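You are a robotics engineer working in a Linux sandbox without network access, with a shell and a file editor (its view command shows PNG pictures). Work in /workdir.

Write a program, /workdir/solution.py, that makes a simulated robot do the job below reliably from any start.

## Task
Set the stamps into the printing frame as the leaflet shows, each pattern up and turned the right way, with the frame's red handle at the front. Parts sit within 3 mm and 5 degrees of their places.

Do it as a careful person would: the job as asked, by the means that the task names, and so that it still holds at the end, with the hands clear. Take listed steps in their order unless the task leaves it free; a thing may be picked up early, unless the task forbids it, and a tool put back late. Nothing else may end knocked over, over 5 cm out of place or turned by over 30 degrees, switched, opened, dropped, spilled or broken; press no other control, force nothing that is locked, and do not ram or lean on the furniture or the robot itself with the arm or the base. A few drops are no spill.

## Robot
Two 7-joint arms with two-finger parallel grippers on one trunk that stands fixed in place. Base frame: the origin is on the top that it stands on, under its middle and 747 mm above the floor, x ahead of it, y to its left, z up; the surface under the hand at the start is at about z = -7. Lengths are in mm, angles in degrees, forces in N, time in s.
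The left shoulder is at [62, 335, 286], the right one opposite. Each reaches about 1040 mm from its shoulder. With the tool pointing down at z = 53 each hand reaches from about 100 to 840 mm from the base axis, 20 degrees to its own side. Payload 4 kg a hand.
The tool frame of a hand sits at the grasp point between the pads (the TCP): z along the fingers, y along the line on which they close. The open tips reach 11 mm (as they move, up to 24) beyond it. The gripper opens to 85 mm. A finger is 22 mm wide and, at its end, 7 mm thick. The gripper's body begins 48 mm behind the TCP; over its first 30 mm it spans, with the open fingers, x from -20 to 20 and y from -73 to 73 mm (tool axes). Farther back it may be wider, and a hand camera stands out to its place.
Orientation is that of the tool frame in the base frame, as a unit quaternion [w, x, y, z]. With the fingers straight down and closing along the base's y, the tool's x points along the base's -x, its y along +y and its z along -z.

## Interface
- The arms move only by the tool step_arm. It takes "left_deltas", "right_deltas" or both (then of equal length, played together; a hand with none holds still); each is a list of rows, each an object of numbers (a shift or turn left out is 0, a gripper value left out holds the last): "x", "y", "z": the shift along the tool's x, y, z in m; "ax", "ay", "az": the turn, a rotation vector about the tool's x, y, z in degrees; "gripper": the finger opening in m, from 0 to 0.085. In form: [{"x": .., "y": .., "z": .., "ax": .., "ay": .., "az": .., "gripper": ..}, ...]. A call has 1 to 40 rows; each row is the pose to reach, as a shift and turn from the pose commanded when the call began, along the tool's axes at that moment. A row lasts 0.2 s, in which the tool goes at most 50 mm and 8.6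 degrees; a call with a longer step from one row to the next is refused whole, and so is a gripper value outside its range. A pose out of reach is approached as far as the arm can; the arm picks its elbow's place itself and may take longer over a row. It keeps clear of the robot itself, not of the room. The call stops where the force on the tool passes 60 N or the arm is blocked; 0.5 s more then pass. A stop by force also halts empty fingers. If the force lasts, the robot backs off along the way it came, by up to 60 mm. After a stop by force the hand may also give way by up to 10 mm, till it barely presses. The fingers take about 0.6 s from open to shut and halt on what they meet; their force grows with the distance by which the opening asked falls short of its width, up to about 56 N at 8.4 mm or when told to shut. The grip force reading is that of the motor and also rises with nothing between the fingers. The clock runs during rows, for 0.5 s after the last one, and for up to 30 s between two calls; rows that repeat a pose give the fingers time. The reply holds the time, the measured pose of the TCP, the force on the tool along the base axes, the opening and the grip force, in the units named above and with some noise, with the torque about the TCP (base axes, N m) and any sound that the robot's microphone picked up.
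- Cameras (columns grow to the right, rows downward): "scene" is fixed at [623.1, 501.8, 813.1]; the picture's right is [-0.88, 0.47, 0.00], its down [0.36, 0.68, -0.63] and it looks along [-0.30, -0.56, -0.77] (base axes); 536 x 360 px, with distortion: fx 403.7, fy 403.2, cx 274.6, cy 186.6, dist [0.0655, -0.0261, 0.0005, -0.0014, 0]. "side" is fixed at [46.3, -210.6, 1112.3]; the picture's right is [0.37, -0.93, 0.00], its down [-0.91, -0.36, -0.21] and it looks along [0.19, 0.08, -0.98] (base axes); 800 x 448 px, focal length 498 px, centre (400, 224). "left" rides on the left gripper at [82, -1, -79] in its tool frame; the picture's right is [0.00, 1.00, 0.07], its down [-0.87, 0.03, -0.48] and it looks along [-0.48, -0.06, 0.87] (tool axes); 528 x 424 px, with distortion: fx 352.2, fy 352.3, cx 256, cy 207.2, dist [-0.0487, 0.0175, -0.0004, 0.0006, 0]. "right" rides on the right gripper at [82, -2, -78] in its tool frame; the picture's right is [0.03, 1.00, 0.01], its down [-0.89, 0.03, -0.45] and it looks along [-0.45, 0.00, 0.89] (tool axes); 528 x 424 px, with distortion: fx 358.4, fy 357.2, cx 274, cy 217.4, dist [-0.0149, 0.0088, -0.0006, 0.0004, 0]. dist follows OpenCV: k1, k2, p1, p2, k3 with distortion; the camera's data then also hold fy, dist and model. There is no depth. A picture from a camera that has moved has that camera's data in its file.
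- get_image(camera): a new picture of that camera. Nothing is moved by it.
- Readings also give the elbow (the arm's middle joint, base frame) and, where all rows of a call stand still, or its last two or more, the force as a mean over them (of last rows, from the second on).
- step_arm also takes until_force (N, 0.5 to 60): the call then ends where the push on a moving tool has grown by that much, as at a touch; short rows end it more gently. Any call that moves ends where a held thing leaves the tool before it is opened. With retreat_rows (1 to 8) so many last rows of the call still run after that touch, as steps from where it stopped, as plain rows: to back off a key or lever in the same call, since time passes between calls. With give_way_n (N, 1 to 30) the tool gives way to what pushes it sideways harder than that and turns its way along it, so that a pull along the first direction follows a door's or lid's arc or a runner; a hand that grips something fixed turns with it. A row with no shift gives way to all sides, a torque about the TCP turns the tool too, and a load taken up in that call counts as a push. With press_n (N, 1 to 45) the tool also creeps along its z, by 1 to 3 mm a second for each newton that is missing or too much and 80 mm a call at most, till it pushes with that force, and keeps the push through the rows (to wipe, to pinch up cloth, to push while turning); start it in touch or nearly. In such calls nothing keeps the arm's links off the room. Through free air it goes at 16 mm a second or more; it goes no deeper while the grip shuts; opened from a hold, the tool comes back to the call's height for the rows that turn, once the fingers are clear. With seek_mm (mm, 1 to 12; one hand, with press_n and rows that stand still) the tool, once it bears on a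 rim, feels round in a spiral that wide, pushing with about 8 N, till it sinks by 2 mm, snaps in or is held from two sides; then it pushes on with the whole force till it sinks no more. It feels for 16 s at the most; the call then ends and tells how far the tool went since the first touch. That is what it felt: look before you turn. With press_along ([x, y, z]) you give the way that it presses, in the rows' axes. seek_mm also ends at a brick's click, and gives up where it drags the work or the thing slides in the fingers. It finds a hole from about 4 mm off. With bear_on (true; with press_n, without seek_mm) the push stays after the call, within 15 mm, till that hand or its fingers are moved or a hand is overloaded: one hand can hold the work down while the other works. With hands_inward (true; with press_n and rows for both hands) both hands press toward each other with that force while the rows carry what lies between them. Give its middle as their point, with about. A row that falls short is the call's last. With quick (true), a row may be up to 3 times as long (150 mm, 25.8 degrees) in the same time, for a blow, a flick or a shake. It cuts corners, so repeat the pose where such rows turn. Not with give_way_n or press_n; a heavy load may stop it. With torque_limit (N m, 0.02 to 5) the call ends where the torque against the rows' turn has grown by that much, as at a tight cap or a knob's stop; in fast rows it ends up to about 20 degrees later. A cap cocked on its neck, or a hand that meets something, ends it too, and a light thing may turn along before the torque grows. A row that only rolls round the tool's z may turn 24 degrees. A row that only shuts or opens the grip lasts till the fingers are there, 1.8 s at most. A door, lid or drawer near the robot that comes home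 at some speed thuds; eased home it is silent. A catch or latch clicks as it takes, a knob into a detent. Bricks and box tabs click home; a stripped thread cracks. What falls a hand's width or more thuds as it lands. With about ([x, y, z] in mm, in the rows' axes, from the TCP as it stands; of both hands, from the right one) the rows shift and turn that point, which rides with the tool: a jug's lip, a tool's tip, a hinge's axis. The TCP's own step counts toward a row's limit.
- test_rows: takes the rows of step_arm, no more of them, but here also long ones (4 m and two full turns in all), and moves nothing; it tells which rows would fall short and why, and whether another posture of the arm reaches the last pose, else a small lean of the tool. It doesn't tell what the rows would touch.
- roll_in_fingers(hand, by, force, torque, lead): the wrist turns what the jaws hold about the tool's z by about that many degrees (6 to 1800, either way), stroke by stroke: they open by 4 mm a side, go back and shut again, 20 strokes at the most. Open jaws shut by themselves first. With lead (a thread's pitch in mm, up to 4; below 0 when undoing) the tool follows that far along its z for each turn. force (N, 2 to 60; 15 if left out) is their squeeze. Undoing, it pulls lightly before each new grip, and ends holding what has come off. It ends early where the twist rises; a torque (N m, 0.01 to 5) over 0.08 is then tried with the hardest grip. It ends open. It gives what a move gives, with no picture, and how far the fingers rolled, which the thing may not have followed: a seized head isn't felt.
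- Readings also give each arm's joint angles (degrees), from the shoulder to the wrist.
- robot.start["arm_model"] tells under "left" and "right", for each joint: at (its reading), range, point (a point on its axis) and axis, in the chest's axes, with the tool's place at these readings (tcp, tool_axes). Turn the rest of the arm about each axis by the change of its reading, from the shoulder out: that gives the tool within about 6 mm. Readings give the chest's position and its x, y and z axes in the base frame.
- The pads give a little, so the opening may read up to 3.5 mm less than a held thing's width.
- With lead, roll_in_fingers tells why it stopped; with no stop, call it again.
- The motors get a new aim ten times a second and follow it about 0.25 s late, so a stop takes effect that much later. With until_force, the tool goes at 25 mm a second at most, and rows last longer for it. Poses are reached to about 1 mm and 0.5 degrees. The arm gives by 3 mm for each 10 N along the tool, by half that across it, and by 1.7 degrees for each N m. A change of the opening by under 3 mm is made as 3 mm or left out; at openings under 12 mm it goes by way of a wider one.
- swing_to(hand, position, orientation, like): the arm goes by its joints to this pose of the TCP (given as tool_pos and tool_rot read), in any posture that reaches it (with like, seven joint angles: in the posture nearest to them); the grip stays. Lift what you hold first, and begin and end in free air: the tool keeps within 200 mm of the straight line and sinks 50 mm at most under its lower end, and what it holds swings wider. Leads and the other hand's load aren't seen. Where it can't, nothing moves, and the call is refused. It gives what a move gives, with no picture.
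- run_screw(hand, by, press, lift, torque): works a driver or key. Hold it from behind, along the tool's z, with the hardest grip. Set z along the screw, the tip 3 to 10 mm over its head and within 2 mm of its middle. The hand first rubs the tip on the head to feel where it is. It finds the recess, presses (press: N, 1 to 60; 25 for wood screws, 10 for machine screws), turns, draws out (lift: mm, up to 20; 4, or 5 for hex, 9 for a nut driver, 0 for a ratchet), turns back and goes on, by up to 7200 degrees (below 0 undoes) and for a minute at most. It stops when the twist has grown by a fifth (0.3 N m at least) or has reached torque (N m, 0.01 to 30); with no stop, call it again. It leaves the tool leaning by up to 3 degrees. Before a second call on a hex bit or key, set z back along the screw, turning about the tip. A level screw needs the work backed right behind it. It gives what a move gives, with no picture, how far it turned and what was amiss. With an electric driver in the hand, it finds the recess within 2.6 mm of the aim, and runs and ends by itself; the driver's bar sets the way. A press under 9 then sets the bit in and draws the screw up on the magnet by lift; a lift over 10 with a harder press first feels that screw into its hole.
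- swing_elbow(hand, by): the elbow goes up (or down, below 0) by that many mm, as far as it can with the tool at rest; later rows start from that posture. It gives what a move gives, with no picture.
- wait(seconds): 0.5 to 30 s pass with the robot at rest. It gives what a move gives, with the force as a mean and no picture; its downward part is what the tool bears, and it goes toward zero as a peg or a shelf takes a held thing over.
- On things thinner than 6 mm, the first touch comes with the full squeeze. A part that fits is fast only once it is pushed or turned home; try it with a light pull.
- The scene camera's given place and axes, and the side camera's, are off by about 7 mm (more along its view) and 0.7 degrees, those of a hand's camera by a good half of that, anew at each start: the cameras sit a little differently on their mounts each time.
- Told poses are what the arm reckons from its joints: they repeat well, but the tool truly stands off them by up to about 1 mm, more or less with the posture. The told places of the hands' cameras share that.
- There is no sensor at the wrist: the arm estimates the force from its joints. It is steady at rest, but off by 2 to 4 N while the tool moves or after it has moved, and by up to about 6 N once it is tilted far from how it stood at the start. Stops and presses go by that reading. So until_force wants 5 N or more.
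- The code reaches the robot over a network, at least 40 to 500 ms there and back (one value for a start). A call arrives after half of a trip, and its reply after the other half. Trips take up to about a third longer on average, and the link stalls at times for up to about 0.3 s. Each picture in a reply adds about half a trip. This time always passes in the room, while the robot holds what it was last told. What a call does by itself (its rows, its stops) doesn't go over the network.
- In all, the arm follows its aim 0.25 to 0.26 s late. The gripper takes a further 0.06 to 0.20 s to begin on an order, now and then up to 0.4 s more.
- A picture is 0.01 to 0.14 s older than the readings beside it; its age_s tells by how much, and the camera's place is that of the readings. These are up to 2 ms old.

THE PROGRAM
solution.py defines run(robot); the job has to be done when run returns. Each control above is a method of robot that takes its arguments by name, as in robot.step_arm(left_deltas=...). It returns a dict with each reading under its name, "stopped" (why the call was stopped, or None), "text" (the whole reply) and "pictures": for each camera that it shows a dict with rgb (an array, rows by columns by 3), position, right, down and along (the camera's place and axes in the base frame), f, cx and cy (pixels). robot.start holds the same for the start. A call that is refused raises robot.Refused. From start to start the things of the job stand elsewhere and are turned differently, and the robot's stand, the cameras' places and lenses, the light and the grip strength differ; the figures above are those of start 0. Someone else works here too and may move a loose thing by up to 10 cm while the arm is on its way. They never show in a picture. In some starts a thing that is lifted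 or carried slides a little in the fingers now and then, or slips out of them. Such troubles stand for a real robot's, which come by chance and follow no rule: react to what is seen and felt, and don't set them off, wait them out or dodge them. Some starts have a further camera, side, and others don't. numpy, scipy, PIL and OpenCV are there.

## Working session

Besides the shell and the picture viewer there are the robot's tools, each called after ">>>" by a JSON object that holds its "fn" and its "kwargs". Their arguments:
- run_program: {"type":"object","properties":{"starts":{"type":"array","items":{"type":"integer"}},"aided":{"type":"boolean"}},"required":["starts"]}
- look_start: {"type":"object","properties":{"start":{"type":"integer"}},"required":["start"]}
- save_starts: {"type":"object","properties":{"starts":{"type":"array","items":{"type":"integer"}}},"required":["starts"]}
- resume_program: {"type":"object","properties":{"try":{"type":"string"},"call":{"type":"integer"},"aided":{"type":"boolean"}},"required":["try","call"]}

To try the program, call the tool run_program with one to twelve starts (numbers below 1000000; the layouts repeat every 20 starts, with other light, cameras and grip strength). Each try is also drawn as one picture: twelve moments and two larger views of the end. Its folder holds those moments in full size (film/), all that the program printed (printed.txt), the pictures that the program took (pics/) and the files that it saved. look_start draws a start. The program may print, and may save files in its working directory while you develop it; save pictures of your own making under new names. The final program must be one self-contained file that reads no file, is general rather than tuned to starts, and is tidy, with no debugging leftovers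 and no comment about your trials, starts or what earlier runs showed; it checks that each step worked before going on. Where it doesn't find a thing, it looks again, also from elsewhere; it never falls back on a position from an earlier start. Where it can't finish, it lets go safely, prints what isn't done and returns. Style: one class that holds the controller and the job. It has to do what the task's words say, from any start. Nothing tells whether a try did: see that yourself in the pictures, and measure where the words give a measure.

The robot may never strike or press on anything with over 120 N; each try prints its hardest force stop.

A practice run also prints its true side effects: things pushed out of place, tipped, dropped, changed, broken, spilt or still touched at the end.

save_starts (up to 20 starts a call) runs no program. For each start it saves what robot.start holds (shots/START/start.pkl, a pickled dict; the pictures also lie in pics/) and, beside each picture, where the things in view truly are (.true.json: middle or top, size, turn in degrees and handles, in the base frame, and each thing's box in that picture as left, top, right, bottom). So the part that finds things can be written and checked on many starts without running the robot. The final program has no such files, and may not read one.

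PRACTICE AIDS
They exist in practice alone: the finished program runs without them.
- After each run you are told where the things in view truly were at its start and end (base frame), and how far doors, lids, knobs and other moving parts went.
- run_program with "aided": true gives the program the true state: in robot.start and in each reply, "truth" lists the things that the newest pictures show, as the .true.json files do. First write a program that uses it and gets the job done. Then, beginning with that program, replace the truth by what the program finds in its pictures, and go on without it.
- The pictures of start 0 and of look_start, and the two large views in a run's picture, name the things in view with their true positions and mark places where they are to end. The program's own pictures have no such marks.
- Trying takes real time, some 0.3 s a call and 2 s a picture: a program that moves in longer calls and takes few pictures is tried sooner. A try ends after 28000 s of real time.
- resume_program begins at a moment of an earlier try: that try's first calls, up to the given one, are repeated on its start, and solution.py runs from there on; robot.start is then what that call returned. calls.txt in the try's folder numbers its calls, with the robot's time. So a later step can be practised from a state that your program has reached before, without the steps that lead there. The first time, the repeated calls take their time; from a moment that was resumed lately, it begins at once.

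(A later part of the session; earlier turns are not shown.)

```bash
cd /workdir && sed -n 1,440p src/d_job.py
```

```text
# ---------------------------------------------------------------- the job

class Typesetter:
    """Controls the arms and does the job. A RuntimeError tells that the job can't be taken further."""

    def __init__(self, robot):
        self.robot, self.readings = robot, robot.start
        self.shoulders = {}
        for hand in HANDS:
            foot, shoulder = robot.start["arm_model"][hand]["point"][:2]
            self.shoulders[hand] = np.add(robot.start["chest position"], [*foot[:2], shoulder[2]])
        self.brackets = {hand: inverse(self.tool(hand)) @ told_camera(robot.start["pictures"][hand]) for hand in HANDS}
        self.mounts = {hand: np.eye(4) for hand in HANDS}
        self.hands, self.parked = HANDS, set()
        self.table, self.scale = 0.0, 1.0
        self.frame = self.home = self.leaflet = self.design = self.held = self.lost_at = None
        self.loose, self.seated, self.refused, self.ground = [], set(), [], []

    # ------------------------------------------------------------ readings and plain moves

    def tool(self, hand):
        w, x, y, z = self.readings[hand + "_tool_rot"]
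        return make_pose(self.readings[hand + "_tool_pos"], Rotation.from_quat([x, y, z, w]).as_matrix())

    def gap(self, hand):
        return float(np.clip(self.readings[hand + "_finger_gap"], 0, WIDE_OPEN))

    def rows(self, hand, poses, gap):
        grip = {} if gap is None else {"gripper": gap / 1000}
        rows, last = [], np.zeros(3)
        for step in inverse(self.tool(hand)) @ np.array(poses):
            short = turn_of(step)
            long = short * (1 - 360 / (np.linalg.norm(short) + 1e-9))
            last = min(short, long, key=lambda way: np.linalg.norm(way - last))
            rows.append(dict(zip(("x", "y", "z", "ax", "ay", "az"), np.r_[step[:3, 3] / 1000, last].tolist()), **grip))
        return {hand + "_deltas": rows}

    def play(self, hand, poses, gap=None, **options):
        """Runs the tool through these poses; False if it was stopped."""
        self.readings = self.robot.step_arm(**self.rows(hand, poses, gap), **options)
        return not self.readings["stopped"]

    def rehearse(self, hand, poses, gap=None):
        """What the arm says of running through these poses."""
        poses = poses[::-1][::len(poses) // 40 + 1][::-1]
        return self.robot.test_rows(**self.rows(hand, poses, gap))["text"]

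    def is_at(self, hand, goal, distance, angle):
        miss = inverse(self.tool(hand)) @ goal
        return np.linalg.norm(miss[:3, 3]) < distance and np.linalg.norm(turn_of(miss)) < angle

    def straight(self, hand, goal, step=20.0, gap=None, **options):
        return self.play(hand, line(self.tool(hand), goal, step), gap, **options)

    def set_gap(self, hand, gap):
        self.play(hand, [self.tool(hand)] * 2, gap)

    # ------------------------------------------------------------ finding a way

    def wrist(self, hand, poses):
        """The wrist's distance and heading from the shoulder."""
        reach = poses[..., :3, 3] - HAND_LENGTH * poses[..., :3, 2] - self.shoulders[hand]
        return np.linalg.norm(reach, axis=-1), heading(reach.T)

    def roll(self, hand, pose):
        """The wrist's roll, which is 0 with the camera on the far side."""
        return wrap(tool_values(pose)[5] - self.wrist(hand, pose)[1])

    def overreach(self, hand, poses):
        """How far the wrist is beyond its range, or swung round toward the mast or the back."""
        distance, azimuth = self.wrist(hand, poses)
        inward = azimuth * HAND_SIGN[hand]
        return np.max([WRIST_REACH[0] - distance, distance - WRIST_REACH[1], 3 * (inward - 93), 3 * (-inward - 115)])

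    def strain(self, hand, pose):
        """A cost that grows toward the arm's limits and is infinite beyond them."""
        excess = self.overreach(hand, pose)
        roll = np.inf if excess > 0 else abs(self.roll(hand, pose))
        return np.inf if roll > ROLL_LIMIT else 0.5 * max(0, roll - 125) + 0.3 * max(0, excess + 40)

    def room(self):
        """The leaflet and the wall; till the leaflet is read, it is taken to stand right behind the frame."""
        if self.frame is None:
            return []
        pose, half = self.leaflet, SHEET_HALF
        if pose is None:
            pose, half = self.frame @ make_pose(np.array([0, FRAME_HALF[1] - 20, -FRAME_HEIGHT]) * self.scale), 400
        return [solid(pose @ make_pose(rotation=turn(x=SHEET_SLOPE)), (-half, 0, -300), (half, SHEET_LENGTH, 0), 6),
                solid(pose, (-2000, WALL_BEHIND, 0), (2000, 2000, 2000))]

    def piece_solid(self, piece):
        return solid(piece.pose, *piece_box(piece.kind) * self.scale)

    def piece_corners(self, kind):
        return corners(*piece_box(kind) * self.scale)

    def piece_skin(self, kind):
        return skin(*piece_box(kind) * self.scale, 10)

    def arm_solids(self, hand):
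        joints = [self.shoulders[hand], self.readings[hand + "_elbow"],
                  *transform(self.tool(hand), [[0, 0, -HAND_LENGTH], [0, 0, -40], [60, 0, -110]])]
        return [rod(start, end, radius) for start, end, radius in zip(joints, joints[1:], (50, 70, 70, 70))]

    def obstacles(self, without=None):
        """All that a hand has to keep clear of, but for the other arm."""
        solids = self.room() + MAST
        for shoulder in self.shoulders.values():
            foot = shoulder * [1, 1, 0]
            solids += [rod(foot, shoulder, 48), solid(make_pose(foot), (-50, -50, -20), (50, 50, 10))]
        if self.frame is not None:
            x, y, z, half, out = np.array([*FRAME_HALF, FRAME_HEIGHT, HANDLE_HALF, HANDLE_OUT]) * self.scale
            solids += [solid(self.frame, (-x, -y, -z), (x, y, 0)),
                       solid(self.frame, (-half, -y - out, -z), (half, 0, 0)),
                       solid(np.eye(4), (-2000, -2000, -500), (2000, 2000, self.table))]
        pieces = self.seated_pieces(self.frame) + [piece for piece in self.loose if piece is not without]
        return solids + [self.piece_solid(piece) for piece in pieces]

    def holds(self, hand):
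        return self.held is not None and self.held.hand == hand

    def laden_skin(self, hand, gap):
        """Points on the hand and on what it holds; with no gap given, the opening stays as it is."""
        points = hand_skin(gap or self.gap(hand))
        if not self.holds(hand):
            return points
        return np.vstack([points, transform(inverse(self.held.grip), self.piece_skin(self.held.kind))])

    def routes(self, hand, goal, gap):
        """Paths to the goal that keep the hand and its load clear and don't wind the wrist past its stop."""
        tool = self.tool(hand)
        start, end = tool_values(tool), tool_values(goal)
        roll = self.readings[hand + "_joint angles"][6] * HAND_SIGN[hand]
        start[5] = self.wrist(hand, tool)[1] + roll + wrap(self.roll(hand, tool) - roll)
        end[5] = self.wrist(hand, goal)[1] + self.roll(hand, goal)
        points, solids = self.laden_skin(hand, gap), self.obstacles() + self.arm_solids(OTHER_HAND[hand])
        wanted = clearances([tool, goal], points, solids, 9.0) - 1
        allowed = max(self.overreach(hand, tool), 0) + 2
        for way in detours(start, end):
            path = path_through(way, 25 if self.held else 40)
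            if (self.overreach(hand, path) < allowed
                    and (clearances(path_through(way, 20), points, solids, 9.0) > wanted).all()):
                yield path

    def travel(self, hand, goal, gap=None, onward=()):
        """Moves to the goal, provided that the onward poses are in reach from there."""
        if self.frame is not None:
            self.park(OTHER_HAND[hand])
        return self.follow_route(hand, goal, gap, onward)

    def follow_route(self, hand, goal, gap=None, onward=()):
        self.raise_elbow(hand)
        for path in itertools.islice(self.routes(hand, goal, gap), 0, 13, 4):
            verdict = self.rehearse(hand, [*path, *onward], gap)
            if "no clear posture" in verdict:
                break
            if "fall short" not in verdict:
                self.parked.discard(hand)
                if all(self.advance(hand, part, gap) for part in np.array_split(path, (len(path) - 1) // 18 + 1)):
                    return True
                break
        self.refused.append((hand, goal))
        return False

    def advance(self, hand, poses, gap):
        self.raise_elbow(hand)
        return self.play(hand, poses, gap) and self.is_at(hand, poses[-1], 8, 1.5)

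    def raise_elbow(self, hand):
        """Turning the tool swings the elbow out to the side; this brings it back up, clear of the mast and the wall."""
        reach = transform(self.tool(hand), -HAND_LENGTH * UP) - self.shoulders[hand]
        reach /= np.linalg.norm(reach)
        out = np.cross(reach, np.cross(self.readings[hand + "_elbow"] - self.shoulders[hand], reach))
        sag = np.linalg.norm(out) * np.linalg.norm(reach[:2]) - out[2]
        if sag > 30:
            self.readings = self.robot.swing_elbow(hand=hand, by=float(min(sag, 380)))

    def right_wrist(self, hand):
        """Leaning the tool far can turn the wrist over; this swings it back, with the tool along the forearm."""
        for inward, roll in itertools.product((60, 35, 0), (90, -90)):
            if abs(self.readings[hand + "_joint angles"][4]) < 100:
                return
            azimuth = inward * HAND_SIGN[hand]
            place, lean = self.shoulders[hand] + turn(z=azimuth) @ [385, 0, -55], turn(z=azimuth) @ [0, -33, 0]
            goal = tool_poses([*place, *lean[:2], azimuth + roll])[0]
            if self.has_room(hand, goal, None, 39) and self.travel(hand, goal):
                like = [*self.readings[hand + "_joint angles"][:4], 0, 15, roll * HAND_SIGN[hand]]
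                with contextlib.suppress(self.robot.Refused):
                    self.readings = self.robot.swing_to(hand=hand, position=self.readings[hand + "_tool_pos"],
                                                        orientation=self.readings[hand + "_tool_rot"], like=like)

    def was_refused(self, hand, goal):
        return any(hand == other and np.linalg.norm(goal[:3, 3] - pose[:3, 3]) < 8
                   and np.linalg.norm(goal[:3, :3] - pose[:3, :3]) < 0.12 for other, pose in self.refused)

    def has_room(self, hand, pose, gap, margin):
        return clearances(pose, self.laden_skin(hand, gap), self.obstacles()).min() > margin

    def park(self, hand):
        """Takes a hand up and as far to its own side as the wall allows."""
        if hand in self.parked:
            return
        roll = np.clip(self.roll(hand, self.tool(hand)), -90, 90)
        for outward, own_roll in itertools.product((85, 60, 30, 0, -15, -30, -45), (roll, -90, 90)):
            azimuth = -outward * HAND_SIGN[hand]
            place = self.shoulders[hand] + turn(z=azimuth) @ [290, 0, 130 if outward > 45 else 260]
            goal = tool_poses([*place, 0, 0, azimuth + own_roll])[0]
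            if self.has_room(hand, goal, None, 15) and self.follow_route(hand, goal):
                self.parked.add(hand)
                return

    # ------------------------------------------------------------ looking

    def view_of(self, camera, picture):
        view = make_view(picture)
        if camera not in HANDS:
            return view
        view.hand, view.camera = camera, view.told @ self.mounts[camera]
        view.tool = view.told @ inverse(self.brackets[camera])
        return hiding(view, [transform(view.tool, corners(*box)) for box in hand_boxes(self.gap(camera))[:6]], 6)

    def look(self, camera):
        return self.view_of(camera, self.robot.get_image(camera=camera)["pictures"][camera])

    def past_load(self, view):
        """The view with the held piece masked out."""
        if not self.holds(view.hand):
            return view
        return hiding(view, [transform(view.tool @ inverse(self.held.grip), self.piece_skin(self.held.kind))])

    def look_at(self, point, distance, hand=None, side=None, lean=15):
        """A view with this point in its middle, taken from that side if possible; None if no hand gets there."""
        hands, gap = ([self.held.hand], None) if self.held else ([hand] if hand else self.hands, WIDE_OPEN)
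        options = []
        for hand, bearing, own_lean in itertools.product(hands, range(0, 360, 20), (-25, -10, 0, 15, 28)):
            pose = make_pose(rotation=turn(z=bearing) @ turn(y=-own_lean) @ TOOL_DOWN)
            pose[:3, 3] = point - transform(pose @ self.brackets[hand], [0, -0.12 * distance, distance])
            wanted = tool_values(self.tool(hand))[5] if side is None else side
            cost = (self.strain(hand, pose) + abs(wrap(bearing - wanted)) * (0.05 if side is None else 0.5)
                    + 0.5 * abs(own_lean - lean) + 10 * (hand in self.parked))
            if np.isfinite(cost):
                options.append((cost, hand, pose))
        roomy = (option for option in sorted(options, key=lambda option: option[0]) if self.has_room(*option[1:], gap, 20))
        for _, hand, pose in itertools.islice(roomy, 20):
            if self.travel(hand, pose, gap):
                return self.past_load(self.look(hand))
        return None

    def seat_in(self, frame, pocket):
        place = np.array([*POCKETS[pocket], -POCKET_DEPTH]) * self.scale
        return frame @ make_pose(place, turn(z=self.design[pocket][1]))

    def seated_pieces(self, frame):
        return [Record(kind=self.design[pocket][0], pose=self.seat_in(frame, pocket)) for pocket in self.seated]

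    def fit_frame(self, view, pose, height_doubt=0.7):
        """Finds the frame near this pose, by its own edges and by the patterns of what is set in it; or None."""
        covered = hiding(view, [transform(piece.pose, self.piece_corners(piece.kind))
                                for piece in self.seated_pieces(pose)], 2)
        points = transform(pose, FRAME_EDGES[:, :3] * self.scale)
        parts = [FRAME_EDGES[in_sight(covered, points) | ~in_sight(view, points)]]
        for pocket in self.seated:
            kind, yaw = self.design[pocket]
            parts.append(relief_edges(kind, RELIEF_TOP - POCKET_DEPTH, 5, yaw, POCKETS[pocket], slack=0.6))
        model, freedom = np.vstack(parts), (4, 4, height_doubt, 0.3, 0.3, 1.5)
        fit = fit_edges(view, model, pose, self.scale, freedom)
        if fit.quality < 0.8:
            pose = align_frame(view, model, pose, self.scale, height_doubt / 200)
            fit = max(fit, fit_edges(view, model, pose, self.scale, freedom), key=lambda fit: fit.quality)
        fit = best_in_line(view, model, fit, self.scale, freedom, COLUMN_PITCH)
        return fit if fit.quality > 0.65 and len(fit.points) > 80 else None

    def track_frame(self, view, afield=False):
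        """Brings the frame's pose up to date with a view. Only afield, with all of it in view, may it have moved far."""
        top, yaw = self.table + FRAME_HEIGHT * self.scale, heading(self.frame[:, 0])
        poses = [make_pose((*self.frame[:2, 3], top), turn(z=yaw))]
        for guess in frame_guesses(view, top, self.scale)[::2] if afield else ():
            poses.append(make_pose(guess[:3, 3], turn(z=yaw + wrap(heading(guess[:, 0]) - yaw, 90))))
        fits = filter(None, [self.fit_frame(view, pose) for pose in poses])
        fit = max(fits, key=lambda fit: fit.quality, default=None)
        moved = fit and apart(fit.pose, self.frame) > 10
        if not fit or moved and not afield:
            return False
        self.frame, self.home = fit.pose, fit.pose if moved else self.home
        return True

    def survey_frame(self):
        """Looks at the whole frame, wherever it stands by now, and at what lies in it and round it."""
        for distance, side in ((310, None), (420, 0), (420, 120), (420, -120)):
            view = self.look_at(self.frame[:3, 3], distance, side=side)
            if view and self.note_all(view):
                return
        raise RuntimeError("the printing frame is no longer to be seen")

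    def sight_frame(self, views):
        """Takes the frame's rough place and size from the view that shows it best."""
        fits = [(find_frame(view, self.table + FRAME_HEIGHT, 1.0), view) for view in views]
        fits = [(fit, view) for fit, view in fits if fit and fit.quality > 0.75]
        if fits:
            fit, view = max(fits, key=lambda found: found[0].quality)
            eye = view.camera[:3, 3]
            self.scale = (eye[2] - self.table) / (eye[2] - fit.pose[2, 3] + FRAME_HEIGHT)
            self.frame = make_pose(eye + (fit.pose[:3, 3] - eye) * self.scale, turn(z=heading(fit.pose[:, 0])))
        return bool(fits)

    def locate_frame(self):
        pictures = self.robot.start["pictures"]
        if self.sight_frame([self.view_of(*item) for item in pictures.items()]):
            return
        for (x, y, bearing), hand in itertools.product(((330, 200, 110), (250, 180, 80), (380, 190, 125)), HANDS):
            sign = -HAND_SIGN[hand]
            self.straight(hand, shifted(self.tool(hand), (420 - self.tool(hand)[2, 3]) * UP), 40)
            self.travel(hand, tool_poses([x, sign * y, 420, 0, 0, sign * bearing])[0])
            if self.sight_frame([self.look(camera) for camera in pictures if camera == hand or camera not in HANDS]):
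                return
        raise RuntimeError("the printing frame wasn't found")

    def circle_frame(self, hand):
        """Views of the frame from four sides; none if the arm stands beside the leaflet, next to the wall."""
        if transform(inverse(self.frame), self.shoulders[hand])[1] > FRAME_HALF[1]:
            return []
        middle = self.frame[:3, 3]
        away, sign = heading(middle - self.shoulders[hand]), np.copysign(1, self.roll(hand, self.tool(hand)))
        views = (self.look_at(middle, distance, hand, away + sign * roll, lean)
                 for roll, distance, lean in ((130, 340, 0), (45, 200, 15), (-45, 340, 15), (-130, 200, 0)))
        return list(filter(None, views))

    def feel_frame(self, hand):
        """Sets the finger tips on the frame's two middle rails.

        Returns how much higher they are than was thought, or None if the frame is no longer there.
        """
        gap = ROW_PITCH * self.scale - 7.5
        goals = [self.frame @ make_pose(tip_reach(gap) * UP, turn(z=yaw) @ TOOL_DOWN) for yaw in (0, 180)]
        for goal in sorted(goals, key=lambda goal: self.strain(hand, goal) - goal[:, 0] @ self.tool(hand)[:, 0]):
            if self.travel(hand, shifted(goal, 30 * UP), gap, [goal]):
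                fit = self.fit_frame(self.look(hand), self.frame)
                if not fit or apart(fit.pose, self.frame) > 4:
                    return None
                self.straight(hand, shifted(goal, -9 * UP), 2.5, until_force=10)
                error = self.tool(hand)[2, 3] - goal[2, 3]
                self.straight(hand, shifted(goal, 60 * UP))
                return error if abs(error) < 5 else None
        return 0.0

    def adopt(self, calibration, views):
        self.table, self.scale, self.mounts = calibration.table, calibration.scale, calibration.mounts
        self.frame = self.home = shifted(calibration.places["frame"], FRAME_HEIGHT * self.scale * UP)
        for view in views:
            view.camera = view.told @ self.mounts[view.hand]

    def measure(self):
        """Finds the things' size, the table's height and how the hand cameras sit; False if the views disagree."""
        views = [view for hand in HANDS for view in self.circle_frame(hand)]
        self.sight_frame(views[-2:])
        for height_doubt in (8, 2):
            sightings = self.sightings(views, height_doubt)
            counts = Counter(seen.view.hand for seen in sightings if seen.thing == "frame")
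            if max(counts.values(), default=0) < 3:
                return False
            calibration = calibrate(sightings, self.scale, self.table, 12)
            self.adopt(calibration, views)
        hands = [hand for hand in HANDS if counts[hand] >= 3]
        error = self.feel_frame(hands[-1]) if calibration.error < 0.3 else None
        if error is None:
            return False
        self.adopt(calibrate(sightings, self.scale, self.table + error, 0.2), views)
        self.hands = hands
        for view in views:
            self.note_pieces(view)
        return True

    def measure_frame(self):
        """Measures till the frame has stood still throughout."""
        for _ in range(4):
            if self.measure():
                return
            self.table, self.mounts = 0.0, {hand: np.eye(4) for hand in HANDS}
            self.sight_frame(filter(None, [self.look_at(self.frame[:3, 3], 400)]))
        raise RuntimeError("the frame couldn't be measured")

    def sightings(self, views, height_doubt):
        """The frame and the stamps in these views; a stamp has the same number in each."""
        found, marks = [], []
        for view in views:
            fit = self.fit_frame(view, self.frame, height_doubt) or find_frame(view, self.frame[2, 3], self.scale)
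            if fit:
                found.append(sighting(view, fit, self.scale, "frame"))
            for piece in find_pieces(view, self.table, self.scale, (4, 4, height_doubt, 0, 0, 6)):
                if piece.kind != "strip":
                    marks.append(piece.pose)
                    first = next(number for number, mark in enumerate(marks) if apart(mark, piece.pose) < 25)
                    found.append(sighting(view, piece, self.scale, first))
        return found

    def study_leaflet(self):
        toward_front = heading(-self.frame[:, 1])
        for (x, y), distance in itertools.product(((130, 190), (210, 200), (50, 200), (130, 250), (280, 230)), (290, 230)):
            view = self.look_at(transform(self.frame, [x, y, 40]), distance, side=toward_front, lean=-15)
            panel = view and read_leaflet(view)
            if panel:
                eye, facing = view.camera[:3, 3], turn(z=heading(panel.pose[:, 0]))
                offset = facing @ turn(x=SHEET_SLOPE) @ [*PANEL_PLACE, 0]
                ray = panel.pose[:3, 3] - eye
                self.leaflet = make_pose(eye + ray * (self.table + offset[2] - eye[2]) / ray[2] - offset, facing)
                self.design = panel.design
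                self.note_pieces(view)
                return
        raise RuntimeError("the leaflet couldn't be read")

    def face_of(self, piece):
        return transform(piece.pose, RELIEF_TOP * self.scale * UP)

    def add_loose(self, piece):
        """Lists a piece in place of what was taken to lie there. Pictures on the leaflet are no pieces."""
        middle = RELIEF_TOP / 2 * UP[None]
        if self.leaflet is None or clearances(piece.pose, middle, self.room()).min() > -12:
            distances = clearances(piece.pose, middle, [self.piece_solid(other) for other in self.loose])
            self.loose = [other for other, distance in zip(self.loose, distances) if distance > 2] + [piece]

    def note_pieces(self, view):
        """Lists the pieces that lie flat on the table in this view."""
        for piece in find_pieces(view, self.table, self.scale):
            if (np.abs(transform(inverse(self.frame), piece.pose[:3, 3])[:2]) / FRAME_HALF).max() > self.scale:
                self.ground.append(piece.pose[:2, 3])
                self.add_loose(piece)

    def note_strays(self, view):
        """Lists missing pieces that lie on something, or askew, in this view."""
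        for rise in (8, 22, 40):
            for kind, pose in piece_guesses(view, self.table + rise, self.scale) if self.missing() else ():
                known = [piece for piece in self.loose + self.seated_pieces(self.frame) if piece.kind == kind]
                pixels = project(view, [self.face_of(piece) for piece in [Record(pose=pose)] + known])
                if kind in self.missing() and (np.linalg.norm(pixels[1:] - pixels[0], axis=1) > 15).all():
                    piece = fit_askew(view, kind, pose, self.scale)
                    if piece.good and -10 < piece.pose[2, 3] - self.table < 55:
                        self.bed(view, piece, sinking=2)
                        self.add_loose(piece)

    def bed(self, view, piece, sinking=14):
```

```bash
cd /workdir && sed -n 441,892p src/d_job.py
```

```text
        """Slides a piece along the line of sight till it rests on something; False if nothing is near."""
        sight = view.camera[:3, 3] - piece.pose[:3, 3]
        points, solids = self.piece_skin(piece.kind), self.obstacles()
        for rise in range(-sinking, 13):
            if clearances(shifted(piece.pose, rise * sight / sight[2]), points, solids).min() > -2:
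                piece.pose = shifted(piece.pose, (rise + 2) * sight / sight[2])
                return rise > -sinking
        return False

    def note_fallen(self, view):
        """Lists a missing piece that lies on its side or its face in this view. Its kind is a guess."""
        for kind in {kind == "strip": kind for kind in self.missing()}.values():
            fits = [fit_askew(view, kind, pose, self.scale, fallen=True) for rise in (0, 20, 40)
                    for pose in fallen_guesses(view, kind, self.table + rise, self.scale)]
            for piece in sorted(fits, key=lambda fit: -fit.score):
                if piece.good and piece.shown > 0.9 and self.bed(view, piece):
                    self.add_loose(piece)
                    break

    def note_seats(self, view, pockets):
        """Checks which of these pockets hold the right piece, rightly turned and fully down."""
        for pocket in pockets:
            kind, seat = self.design[pocket][0], self.seat_in(self.frame, pocket)
            fit = fit_piece(view, kind, seat, self.scale, (3, 3, 1.5, 0, 0, 3), sunk=True)
            miss = inverse(seat) @ fit.pose
            if fit.good and np.linalg.norm(miss[:3, 3]) < 3 and np.linalg.norm(turn_of(miss)) < 4:
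                self.seated.add(pocket)
            elif in_sight(view, transform(seat, EDGES[kind][:, :3] * self.scale)).mean() > 0.6:
                self.seated.discard(pocket)

    def vacant(self):
        return [pocket for pocket in range(len(POCKETS)) if pocket not in self.seated]

    def missing(self):
        needed = Counter(self.design[pocket][0] for pocket in self.vacant())
        return needed - Counter(piece.kind for piece in [*self.loose, self.held] if piece)

    def note_all(self, view):
        """Takes in all that a view shows; True if the frame is among it.

        Filled pockets, which a dropped piece may cover, are checked again only once none is vacant.
        """
        framed = (in_sight(view, transform(self.frame, FRAME_EDGES[:, :3] * self.scale)).mean() > 0.6
                  and self.track_frame(view, afield=True))
        if framed:
            self.note_seats(view, self.vacant() or range(len(POCKETS)))
        self.note_pieces(view)
        self.note_strays(view)
        self.note_fallen(view)
        return framed

    def sweep(self, distance, side=None):
        """Views of the table round the frame, for as long as a piece is missing."""
        spots = transform(self.frame, [(270, 90, 0), (270, -130, 0), (0, -220, 0), (-270, -130, 0), (-270, 90, 0)])
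        for spot in spots if self.lost_at is None else [self.lost_at, self.frame[:3, 3], *spots]:
            view = self.missing() and self.look_at(spot, distance, side=side, lean=28)
            if view:
                yield view

    def search(self, skip=0):
        """Looks from more and more sides, but for the first few, till every piece that is still needed is found."""
        for distance, side in ((300, None), (280, 0), (380, 120), (300, -120), (240, None))[skip:]:
            for view in self.sweep(distance, side):
                self.note_all(view)

    # ------------------------------------------------------------ planning a transfer

    def above(self, pose, grip):
        """The tool's pose from which it goes straight down to a piece at this pose."""
        return shifted(pose @ grip, max(self.table + CARRY_HEIGHT - pose[2, 3], 35) * UP)

    def seatings(self, hand, grip, pocket):
        """Cost and pose for each way to seat a piece so gripped with the fingers over the rails."""
        seat, period = self.seat_in(self.frame, pocket), SYMMETRY[self.design[pocket][0]]
        for yaw in range(0, 360, period):
            pose = seat @ make_pose(rotation=turn(z=yaw))
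            if abs((pose @ grip)[:3, 1] @ self.frame[:3, 1]) > 0.9:
                cost = max(self.strain(hand, pose @ grip), self.strain(hand, self.above(pose, grip)))
                if np.isfinite(cost) and not self.was_refused(hand, self.above(pose, grip)):
                    yield cost + 2 * np.linalg.norm((pose @ grip - self.tool(hand))[:3, 0]), pose

    def way_out(self, piece, grip):
        """The tool's poses on a piece, with the tips just over it, and drawn back to where it is carried."""
        goal = piece.pose @ grip
        up = UP - goal[2, 1] * goal[:3, 1]
        tips = transform(goal, tip_reach(WIDE_OPEN / 2) * UP)[2] - 10 * np.hypot(*goal[:2, 2])
        over = shifted(goal, up * (transform(piece.pose, self.piece_corners(piece.kind))[:, 2].max() + 3 - tips))
        rise = max(self.table + CARRY_HEIGHT + TIP_HEIGHT - tips, 35) - (over - goal)[2, 3]
        return goal, over, shifted(over, rise * np.array([*-1.2 * goal[:2, 2], 1]))

    def grasps(self, pieces):
        """The ways to take one of these pieces that are within an arm's reach."""
        for piece in pieces:
            top = np.argmax([piece.pose[2] @ face.pose[:, 2] for face in block_faces(piece.kind)])
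            for way in (way for way in grips(piece.kind, self.scale, top) if (piece.pose @ way.grip)[2, 2] < -0.5):
                at, over, hover = self.way_out(piece, way.grip)
                for hand in self.hands:
                    cost = way.cost + max(self.strain(hand, at), self.strain(hand, hover)) + 60 * abs(at[2, 1])
                    if np.isfinite(cost) and not self.was_refused(hand, hover):
                        cost += 12 * (hand in self.parked) + 0.02 * apart(hover, self.tool(hand))
                        yield amended(way, piece=piece, hand=hand, at=at, over=over, hover=hover, pocket=None,
                                      goal=None, cost=cost - 15 * self.is_at(hand, hover, 15, 8))

    def transfers(self, pieces, pockets):
        """The grasps with which a piece can be seated, and in which the camera sees its pattern."""
        for grasp, pocket in itertools.product(self.grasps(pieces), pockets):
            if self.design[pocket][0] == grasp.piece.kind and grasp.grip[2, 0] > -0.3 and not grasp.piece.fallen:
                for cost, goal in self.seatings(grasp.hand, grasp.grip, pocket):
                    yield amended(grasp, cost=grasp.cost + cost, pocket=pocket, goal=goal)

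    def overhangs(self, tool, width):
        """Whether the fingers, shut on this width, would come down on a seated piece."""
        seated = [self.piece_solid(piece) for piece in self.seated_pieces(self.frame)]
        return (clearances(tool, hand_skin(width - 4), seated) < 0).any()

    def cheapest(self, plans):
        """The best of these plans that leaves the hand room, with the opening to come down with; or None."""
        best = None
        for plan in sorted(plans, key=lambda plan: plan.cost):
            if best and best.cost <= plan.cost:
                break
            solids = self.obstacles(without=plan.piece)
            poses = [plan.at, plan.over, plan.hover]
            eye = (plan.hover @ self.brackets[plan.hand])[:3, 3]
            sight = np.linspace(eye, transform(plan.piece.pose, self.piece_corners(plan.piece.kind)), 20).reshape(-1, 3)
            plan.cost += 100 * (clearances(np.eye(4), sight, MAST).min() < 0)
            ends = [] if plan.goal is None else [plan.goal @ plan.grip]
            if any(clearances(end, hand_skin(plan.width + 4), solids).min() < 0.3 or self.overhangs(end, plan.width)
                   for end in ends):
                continue
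            for spare in (16, 10, 6):
                points = hand_skin(plan.width + spare)
                if clearances(poses, points, solids).min() > 1 + spare / 8:
                    plan.opening = plan.width + spare
                    plan.cost += 2 * (16 - spare) + 0.5 * (40 - clearances(poses + ends, points, self.room()).min())
                    best = plan if best is None or plan.cost < best.cost else best
                    break
        return best

    def suits(self, piece, pockets):
        return any(self.design[pocket][0] == piece.kind for pocket in pockets)

    def is_astray(self, piece):
        return piece.fallen or piece.pose[2, 3] > self.table + 6

    def plan(self, pockets):
        """A transfer into one of these pockets, or a grasp that sets aside a piece that is awkward or in the way."""
        astray = list(filter(self.is_astray, self.loose))
        wanted = [piece for piece in self.loose if self.suits(piece, pockets)]
        beside = (piece for piece, other in itertools.product(self.loose, wanted) if piece is not other
                  and clearances(piece.pose, self.piece_skin(piece.kind), [self.piece_solid(other)])[0] < 20)
        return (self.cheapest(self.grasps(astray)) or self.cheapest(self.transfers(wanted, pockets))
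                or self.cheapest(self.grasps(wanted)) or self.cheapest(self.grasps(beside)))

    # ------------------------------------------------------------ handling

    def look_again(self, hand, piece):
        """Measures a piece, and those round it, from where the hand is; or from straight above if it is astray.

        Returns the pieces so seen.
        """
        place, astray = self.face_of(piece), self.is_astray(piece)
        view = astray and self.look_at(place, 270 if piece.kind == "strip" else 190, lean=28) or self.look(hand)
        known = self.loose = [other for other in self.loose if other is not piece]
        again = fit_piece(view, piece.kind, piece.pose, self.scale)
        if abs(piece.pose[2, 3] - self.table) > 3 or not again.good:
            again = fit_askew(view, piece.kind, piece.pose, self.scale)
        if again.good:
            self.add_loose(again)
        else:
            self.lost_at = place
        if astray:
            self.note_all(view)
        else:
            self.note_pieces(view)
        return [seen for seen in self.loose if all(seen is not other for other in known)]

    def approach(self, pockets):
        """Brings a hand over a piece that a new picture shows there, and returns the plan for it."""
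        fresh, looks, searches = [], 0, 0
        for _ in range(60):
            plan = self.plan(pockets)
            if plan is None and searches == 4:
                break
            if plan is None:
                self.loose = [piece for piece in self.loose if not (self.suits(piece, pockets) or self.is_astray(piece))]
                self.search(skip=searches)
                looks, searches, self.refused = 0, searches + 1, []
                continue
            just_seen, astray = any(plan.piece is piece for piece in fresh), self.is_astray(plan.piece)
            if just_seen and self.is_at(plan.hand, plan.hover, 15, 8):
                return plan
            if astray and not just_seen or self.travel(plan.hand, plan.hover, plan.opening, [plan.at]):
                if just_seen and (astray or looks > 3):
                    return plan
                fresh, looks = self.look_again(plan.hand, plan.piece), looks + 1
        raise RuntimeError("the next piece can't be found or can't be reached")

    def clasp(self, hand, width):
        """Shuts the fingers; True if they meet something of this width. If not, they open again."""
        opening = self.gap(hand)
        self.set_gap(hand, max(width - 12, 0))
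        caught = abs(self.gap(hand) - width) < 4
        if not caught:
            self.set_gap(hand, opening)
        return caught

    def pick(self, plan):
        """Takes the piece and lifts it; False if the fingers didn't get it."""
        hand, piece = plan.hand, plan.piece
        self.straight(hand, plan.over, gap=plan.opening)
        if apart(self.tool(hand), plan.over) > (plan.opening - plan.width) / 7:
            self.straight(hand, plan.over)
        self.straight(hand, plan.at, 5, until_force=12)
        if self.is_at(hand, plan.at, 3, 2) and self.clasp(hand, plan.width):
            self.held = amended(plan, kind=piece.kind, fallen=piece.fallen)
            self.loose = [other for other in self.loose if other is not piece]
        else:
            self.refused.append((hand, plan.hover))
        lifted = shifted(plan.over, TIP_HEIGHT * UP)
        self.play(hand, [*line(self.tool(hand), lifted, 20), *line(lifted, plan.hover, 30)])
        return self.holds(hand)

    def still_held(self, hand):
        if self.holds(hand) and self.gap(hand) < self.held.width - 5:
            self.held, self.lost_at = None, np.array([*self.tool(hand)[:2, 3], self.frame[2, 3]])
        return self.holds(hand)

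    def check_grip(self, view):
        """Measures how the piece lies in the fingers, between which it can slide and tip."""
        kind, pose = self.held.kind, view.tool @ inverse(self.held.grip)
        across = np.round(np.abs(self.held.grip[:3, 1]))
        freedom = np.r_[np.where(across, 0.7, 3), np.where(across, 4, 0.3)]
        fit = fit_piece(view, kind, pose, self.scale, freedom)
        if fit.quality < 0.8 or not fit.good:
            steps = lattice(np.r_[11 * (1 - across), 21 * across], np.r_[11 * (1 - across), 7 * across].astype(int))
            pose = search_edges(view, EDGES[kind], pose, self.scale, steps, 0.6)
            fit = max(fit, fit_piece(view, kind, pose, self.scale, freedom), key=lambda fit: fit.score)
        if fit.quality > 0.62 and fit.likeness > 0.5:
            self.held.grip = inverse(fit.pose) @ view.tool
            return True
        return False

    def release(self, hand):
        """Lets go and rises; returns the pose in which the piece was left."""
        grip, pose = self.held.grip, self.tool(hand) @ inverse(self.held.grip)
        self.set_gap(hand, self.held.width + 6)
        self.held = None
        self.straight(hand, self.above(pose, grip))
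        return pose

    def corner_first(self, goal, pocket, signs):
        """Tool poses that dip one corner of the piece into the pocket, lay it against two walls and right it."""
        half = half_size(self.held.kind) * self.scale
        tilts = signs * ((2.1, 15) if self.held.kind == "strip" else (7.5, 7.5))
        rim = self.frame @ make_pose((*np.multiply(POCKETS[pocket], self.scale) + signs * half, 0))
        from_corner = inverse(shifted(rim, -POCKET_DEPTH * self.scale * UP)) @ goal
        return np.array([rim @ make_pose((*signs * (x, y), z), turn(-tilts[1] * across, tilts[0] * along)) @ from_corner
                         for x, y, z, along, across in CORNER_FIRST])

    def way_in(self, hand, goal, pocket, attempt):
        """By the corner that suits the arm and nudges the frame back to where it stood; by others in later attempts."""
        points, solids = hand_skin(self.held.width), self.obstacles()
        drift = transform(inverse(self.frame), self.home[:3, 3])[:2] + 9 * attempt * rectangle(1, 1)[attempt % 4]
        ways = []
        for signs in rectangle(1, 1):
            poses = self.corner_first(goal, pocket, signs)
            cost = (self.strain(hand, poses[4]) + 100 * (clearances(poses, points, solids).min() < 0)
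                    - clearances(poses, points, self.room(), 15).min() - signs @ np.clip(drift, -5, 5))
            ways.append((cost, np.concatenate([line(self.tool(hand), poses[0], 20), poses[1:]])))
        ways.sort(key=lambda way: way[0])
        return next((poses for _, poses in ways if "fall short" not in self.rehearse(hand, poses)), None)

    def lower_onto(self, hand, goal):
        """Sinks till the held piece bears on something; True if that is at the goal's height."""
        for _ in range(2):
            depth = self.tool(hand)[2, 3] - goal[2, 3]
            self.straight(hand, shifted(self.tool(hand), -(depth + 2) * UP), 2.5 + depth / 15, until_force=10)
            if self.tool(hand)[2, 3] < goal[2, 3] + 2.5:
                return True
        return False

    def insert(self, hand, pocket):
        """Seats the held piece; False if it is still in the hand or lost."""
        for attempt in range(5):
            _, seat = min(self.seatings(hand, self.held.grip, pocket), key=lambda way: way[0], default=(0, None))
            if seat is None:
                break
            arrived = self.travel(hand, self.above(seat, self.held.grip), None, [seat @ self.held.grip])
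            if not self.still_held(hand):
                break
            if not arrived:
                continue
            view, in_frame = self.look(hand), inverse(self.frame) @ seat
            if not self.check_grip(view):
                break
            if attempt == 3 or not self.track_frame(self.past_load(view)):
                self.survey_frame()
                continue
            goal = self.frame @ in_frame @ self.held.grip
            if self.overhangs(goal, self.held.width):
                break
            if apart(goal, self.tool(hand)) > 6:
                continue
            way = self.way_in(hand, goal, pocket, attempt)
            if way is None:
                self.refused.append((hand, self.above(seat, self.held.grip)))
            elif self.play(hand, way, until_force=22) and self.lower_onto(hand, goal):
                self.release(hand)
                return True
            self.straight(hand, self.above(seat, self.held.grip))
        return False

    def meetings(self, giver, taker):
        """Poses for the held strip, each with a grip, in which the other hand can take it from the pattern's side."""
        held, found = self.held, []
        roll = turn(x=np.copysign(45, -held.grip[1, 2]))
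        fist = [solid(held.grip, *box) for box in hand_boxes(held.width + 10)]
        ways = [amended(way, grip=shifted(way.grip, (held.grip[0, 3] + along, 0, 0)))
                for way in grips(held.kind, self.scale) if way.cost == 0 for along in (-55, 55)]
        ways = [way for way in ways if abs(way.grip[0, 3]) < 75 and clearances(way.grip, hand_skin(45), fist).min() > 6]
        for way, x, y, yaw in itertools.product(ways, (220, 300, 380), (-180, -90, 0, 90, 180), range(0, 360, 30)):
            pose = make_pose((x, y, self.table + CARRY_HEIGHT + 12), turn(z=yaw) @ roll)
            tools = {giver: pose @ held.grip, taker: pose @ way.grip}
            if tools["right"][1, 2] - tools["left"][1, 2] > 1:
                cost = sum(self.strain(hand, tool) + abs(self.roll(hand, tool)) / 5 for hand, tool in tools.items())
                found.append((cost + apart(pose, self.tool(giver)) / 20, pose, way, tools))
        for cost, pose, way, tools in sorted(found, key=lambda meeting: meeting[0]):
            if np.isfinite(cost) and all(self.has_room(hand, tool, 45, 5) for hand, tool in tools.items()):
                yield pose, way

    def hand_over(self, giver):
        """Rights a strip that lay on its side by passing it to the other hand."""
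        taker, back = OTHER_HAND[giver], make_pose(-60 * UP)
        for pose, way in itertools.islice(self.meetings(giver, taker), 0, 24, 3):
            goal = pose @ way.grip
            if (self.still_held(giver) and self.travel(giver, pose @ self.held.grip) and self.still_held(giver)
                    and self.follow_route(taker, goal @ back, 45, [goal])):
                if self.straight(taker, goal, 5, until_force=12) and self.clasp(taker, way.width):
                    self.set_gap(giver, self.held.width + 10)
                    self.held = amended(way, hand=taker, kind=self.held.kind, fallen=False)
                    self.straight(giver, self.tool(giver) @ back)
                    return
                self.straight(taker, goal @ back)

    def free_places(self, hand):
        """Where this hand can set the held piece on the known part of the table, the nearest places first."""
        held, solids, fingers = self.held, self.obstacles(), hand_skin(self.held.width + 8)
        outline = np.vstack([transform(pose, self.piece_skin(held.kind)) for pose in (held.rest, np.eye(4))])
        outline[:, 2] = 23
        ground = cv2.convexHull(np.array(self.ground, np.float32))
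        spots = grid(*(np.arange(axis.min(), axis.max(), 25) for axis in ground[:, 0].T), self.table).reshape(-1, 3)
        spots = [spot for spot in spots if cv2.pointPolygonTest(ground, spot[:2], False) > 0
                 and clearances(make_pose(spot), 23 * UP[None], solids).min() > 16]
        spots.sort(key=lambda spot: np.linalg.norm(spot - self.tool(hand)[:3, 3]))
        yaw = tool_values(self.tool(hand))[5] - tool_values(held.rest @ held.grip)[5]
        for spot, change in itertools.product(spots, (0, 45, -45, 90, -90, 135, -135, 180)):
            pose = make_pose(spot, turn(z=yaw + change))
            tool = pose @ held.rest @ held.grip
            room = self.strain(hand, tool) < 25 and clearances(pose, outline, solids).min()
            if room > 8 and clearances(tool, fingers, solids).min() > 2:
                yield Record(kind=held.kind, pose=pose, fallen=False, room=room)

    def resting_places(self, hand):
        """Poses in which to let the held piece go; first those from which it can be taken to its pocket."""
        kind, makeshift = self.held.kind, []
        pocket = min(self.vacant(), key=lambda pocket: self.design[pocket][0] != kind)
        for place in self.free_places(hand):
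            worth_a_plan = place.room > 22 and sum(other.room > 22 for other in makeshift) < 50
            onward = worth_a_plan and self.cheapest(self.transfers([place], [pocket]))
            if onward and onward.cost < 50:
                yield place.pose @ self.held.rest
            else:
                makeshift.append(place)
        yield from (place.pose @ self.held.rest for place in sorted(makeshift, key=lambda place: -place.room))

    def set_aside(self, hand):
        """Sets the held piece on the table, to be taken anew; False if it isn't known how it lies."""
        held = self.held
        for pose in itertools.islice(self.resting_places(hand), 12):
            if self.travel(hand, self.above(pose, held.grip), None, [pose @ held.grip]):
                if not self.still_held(hand):
                    return False
                measured = not held.fallen and self.check_grip(self.look(hand))
                self.straight(hand, shifted(pose @ held.grip, 35 * UP))
                if self.lower_onto(hand, pose @ held.grip) or not measured:
                    self.lost_at = self.release(hand)[:3, 3]
                    if not held.fallen:
                        self.loose.append(Record(kind=held.kind, pose=pose, fallen=False))
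                    return not held.fallen
                self.straight(hand, self.above(pose, held.grip))
        raise RuntimeError("there is no free place to set a piece down")

    def deliver(self, plan):
        """Takes the held piece to its pocket, or else to a free place; False if it isn't known where it ended."""
        if plan.piece.kind == "strip" and abs(plan.grip[2, 1]) > 0.5:
            self.hand_over(plan.hand)
        if plan.pocket is None or not self.insert(plan.hand, plan.pocket):
            return any(self.still_held(hand) and self.set_aside(hand) for hand in HANDS)
        view = self.look(plan.hand)
        self.seated.add(plan.pocket)
        self.track_frame(view)
        self.note_seats(view, [plan.pocket])
        if plan.pocket not in self.seated:
            self.lost_at = self.seat_in(self.frame, plan.pocket)[:3, 3]
        return plan.pocket in self.seated

    def fill(self, pockets):
        """One attempt to get a piece into one of these pockets."""
        for hand in HANDS:
            self.right_wrist(hand)
        plan = self.approach(pockets)
        if self.pick(plan) and not (self.still_held(plan.hand) and self.deliver(plan)):
            self.search()

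    def work(self):
        self.locate_frame()
        self.measure_frame()
        self.study_leaflet()
        for view in self.sweep(340):
            self.note_pieces(view)
        for _ in range(4 * len(POCKETS)):
            self.fill(next(set(step) - self.seated for step in STEPS if set(step) - self.seated))
            if not self.vacant():
                self.survey_frame()
                if not self.vacant():
                    return
        raise RuntimeError("too many attempts have failed")

    def withdraw(self):
        """Sets down what is still held, right where it is, and takes both hands away."""
        if self.held:
            hand = self.held.hand
            for _ in range(6):
                if not self.straight(hand, shifted(self.tool(hand), -80 * UP), 5, until_force=10):
                    break
            self.release(hand)
        for hand in HANDS:
            self.park(hand)

    def run(self):
        for task in (self.work, self.withdraw):
            try:
                task()
            except (RuntimeError, self.robot.Refused) as reason:
                print(f"Stopped: {reason}.")
        undone = [POCKET_NAMES[pocket] for pocket in self.vacant()]
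        print(f"Not set: {'; '.join(undone)}." if undone else "All stamps and both strips are set in the frame.")


def run(robot):
    Typesetter(robot).run()
```

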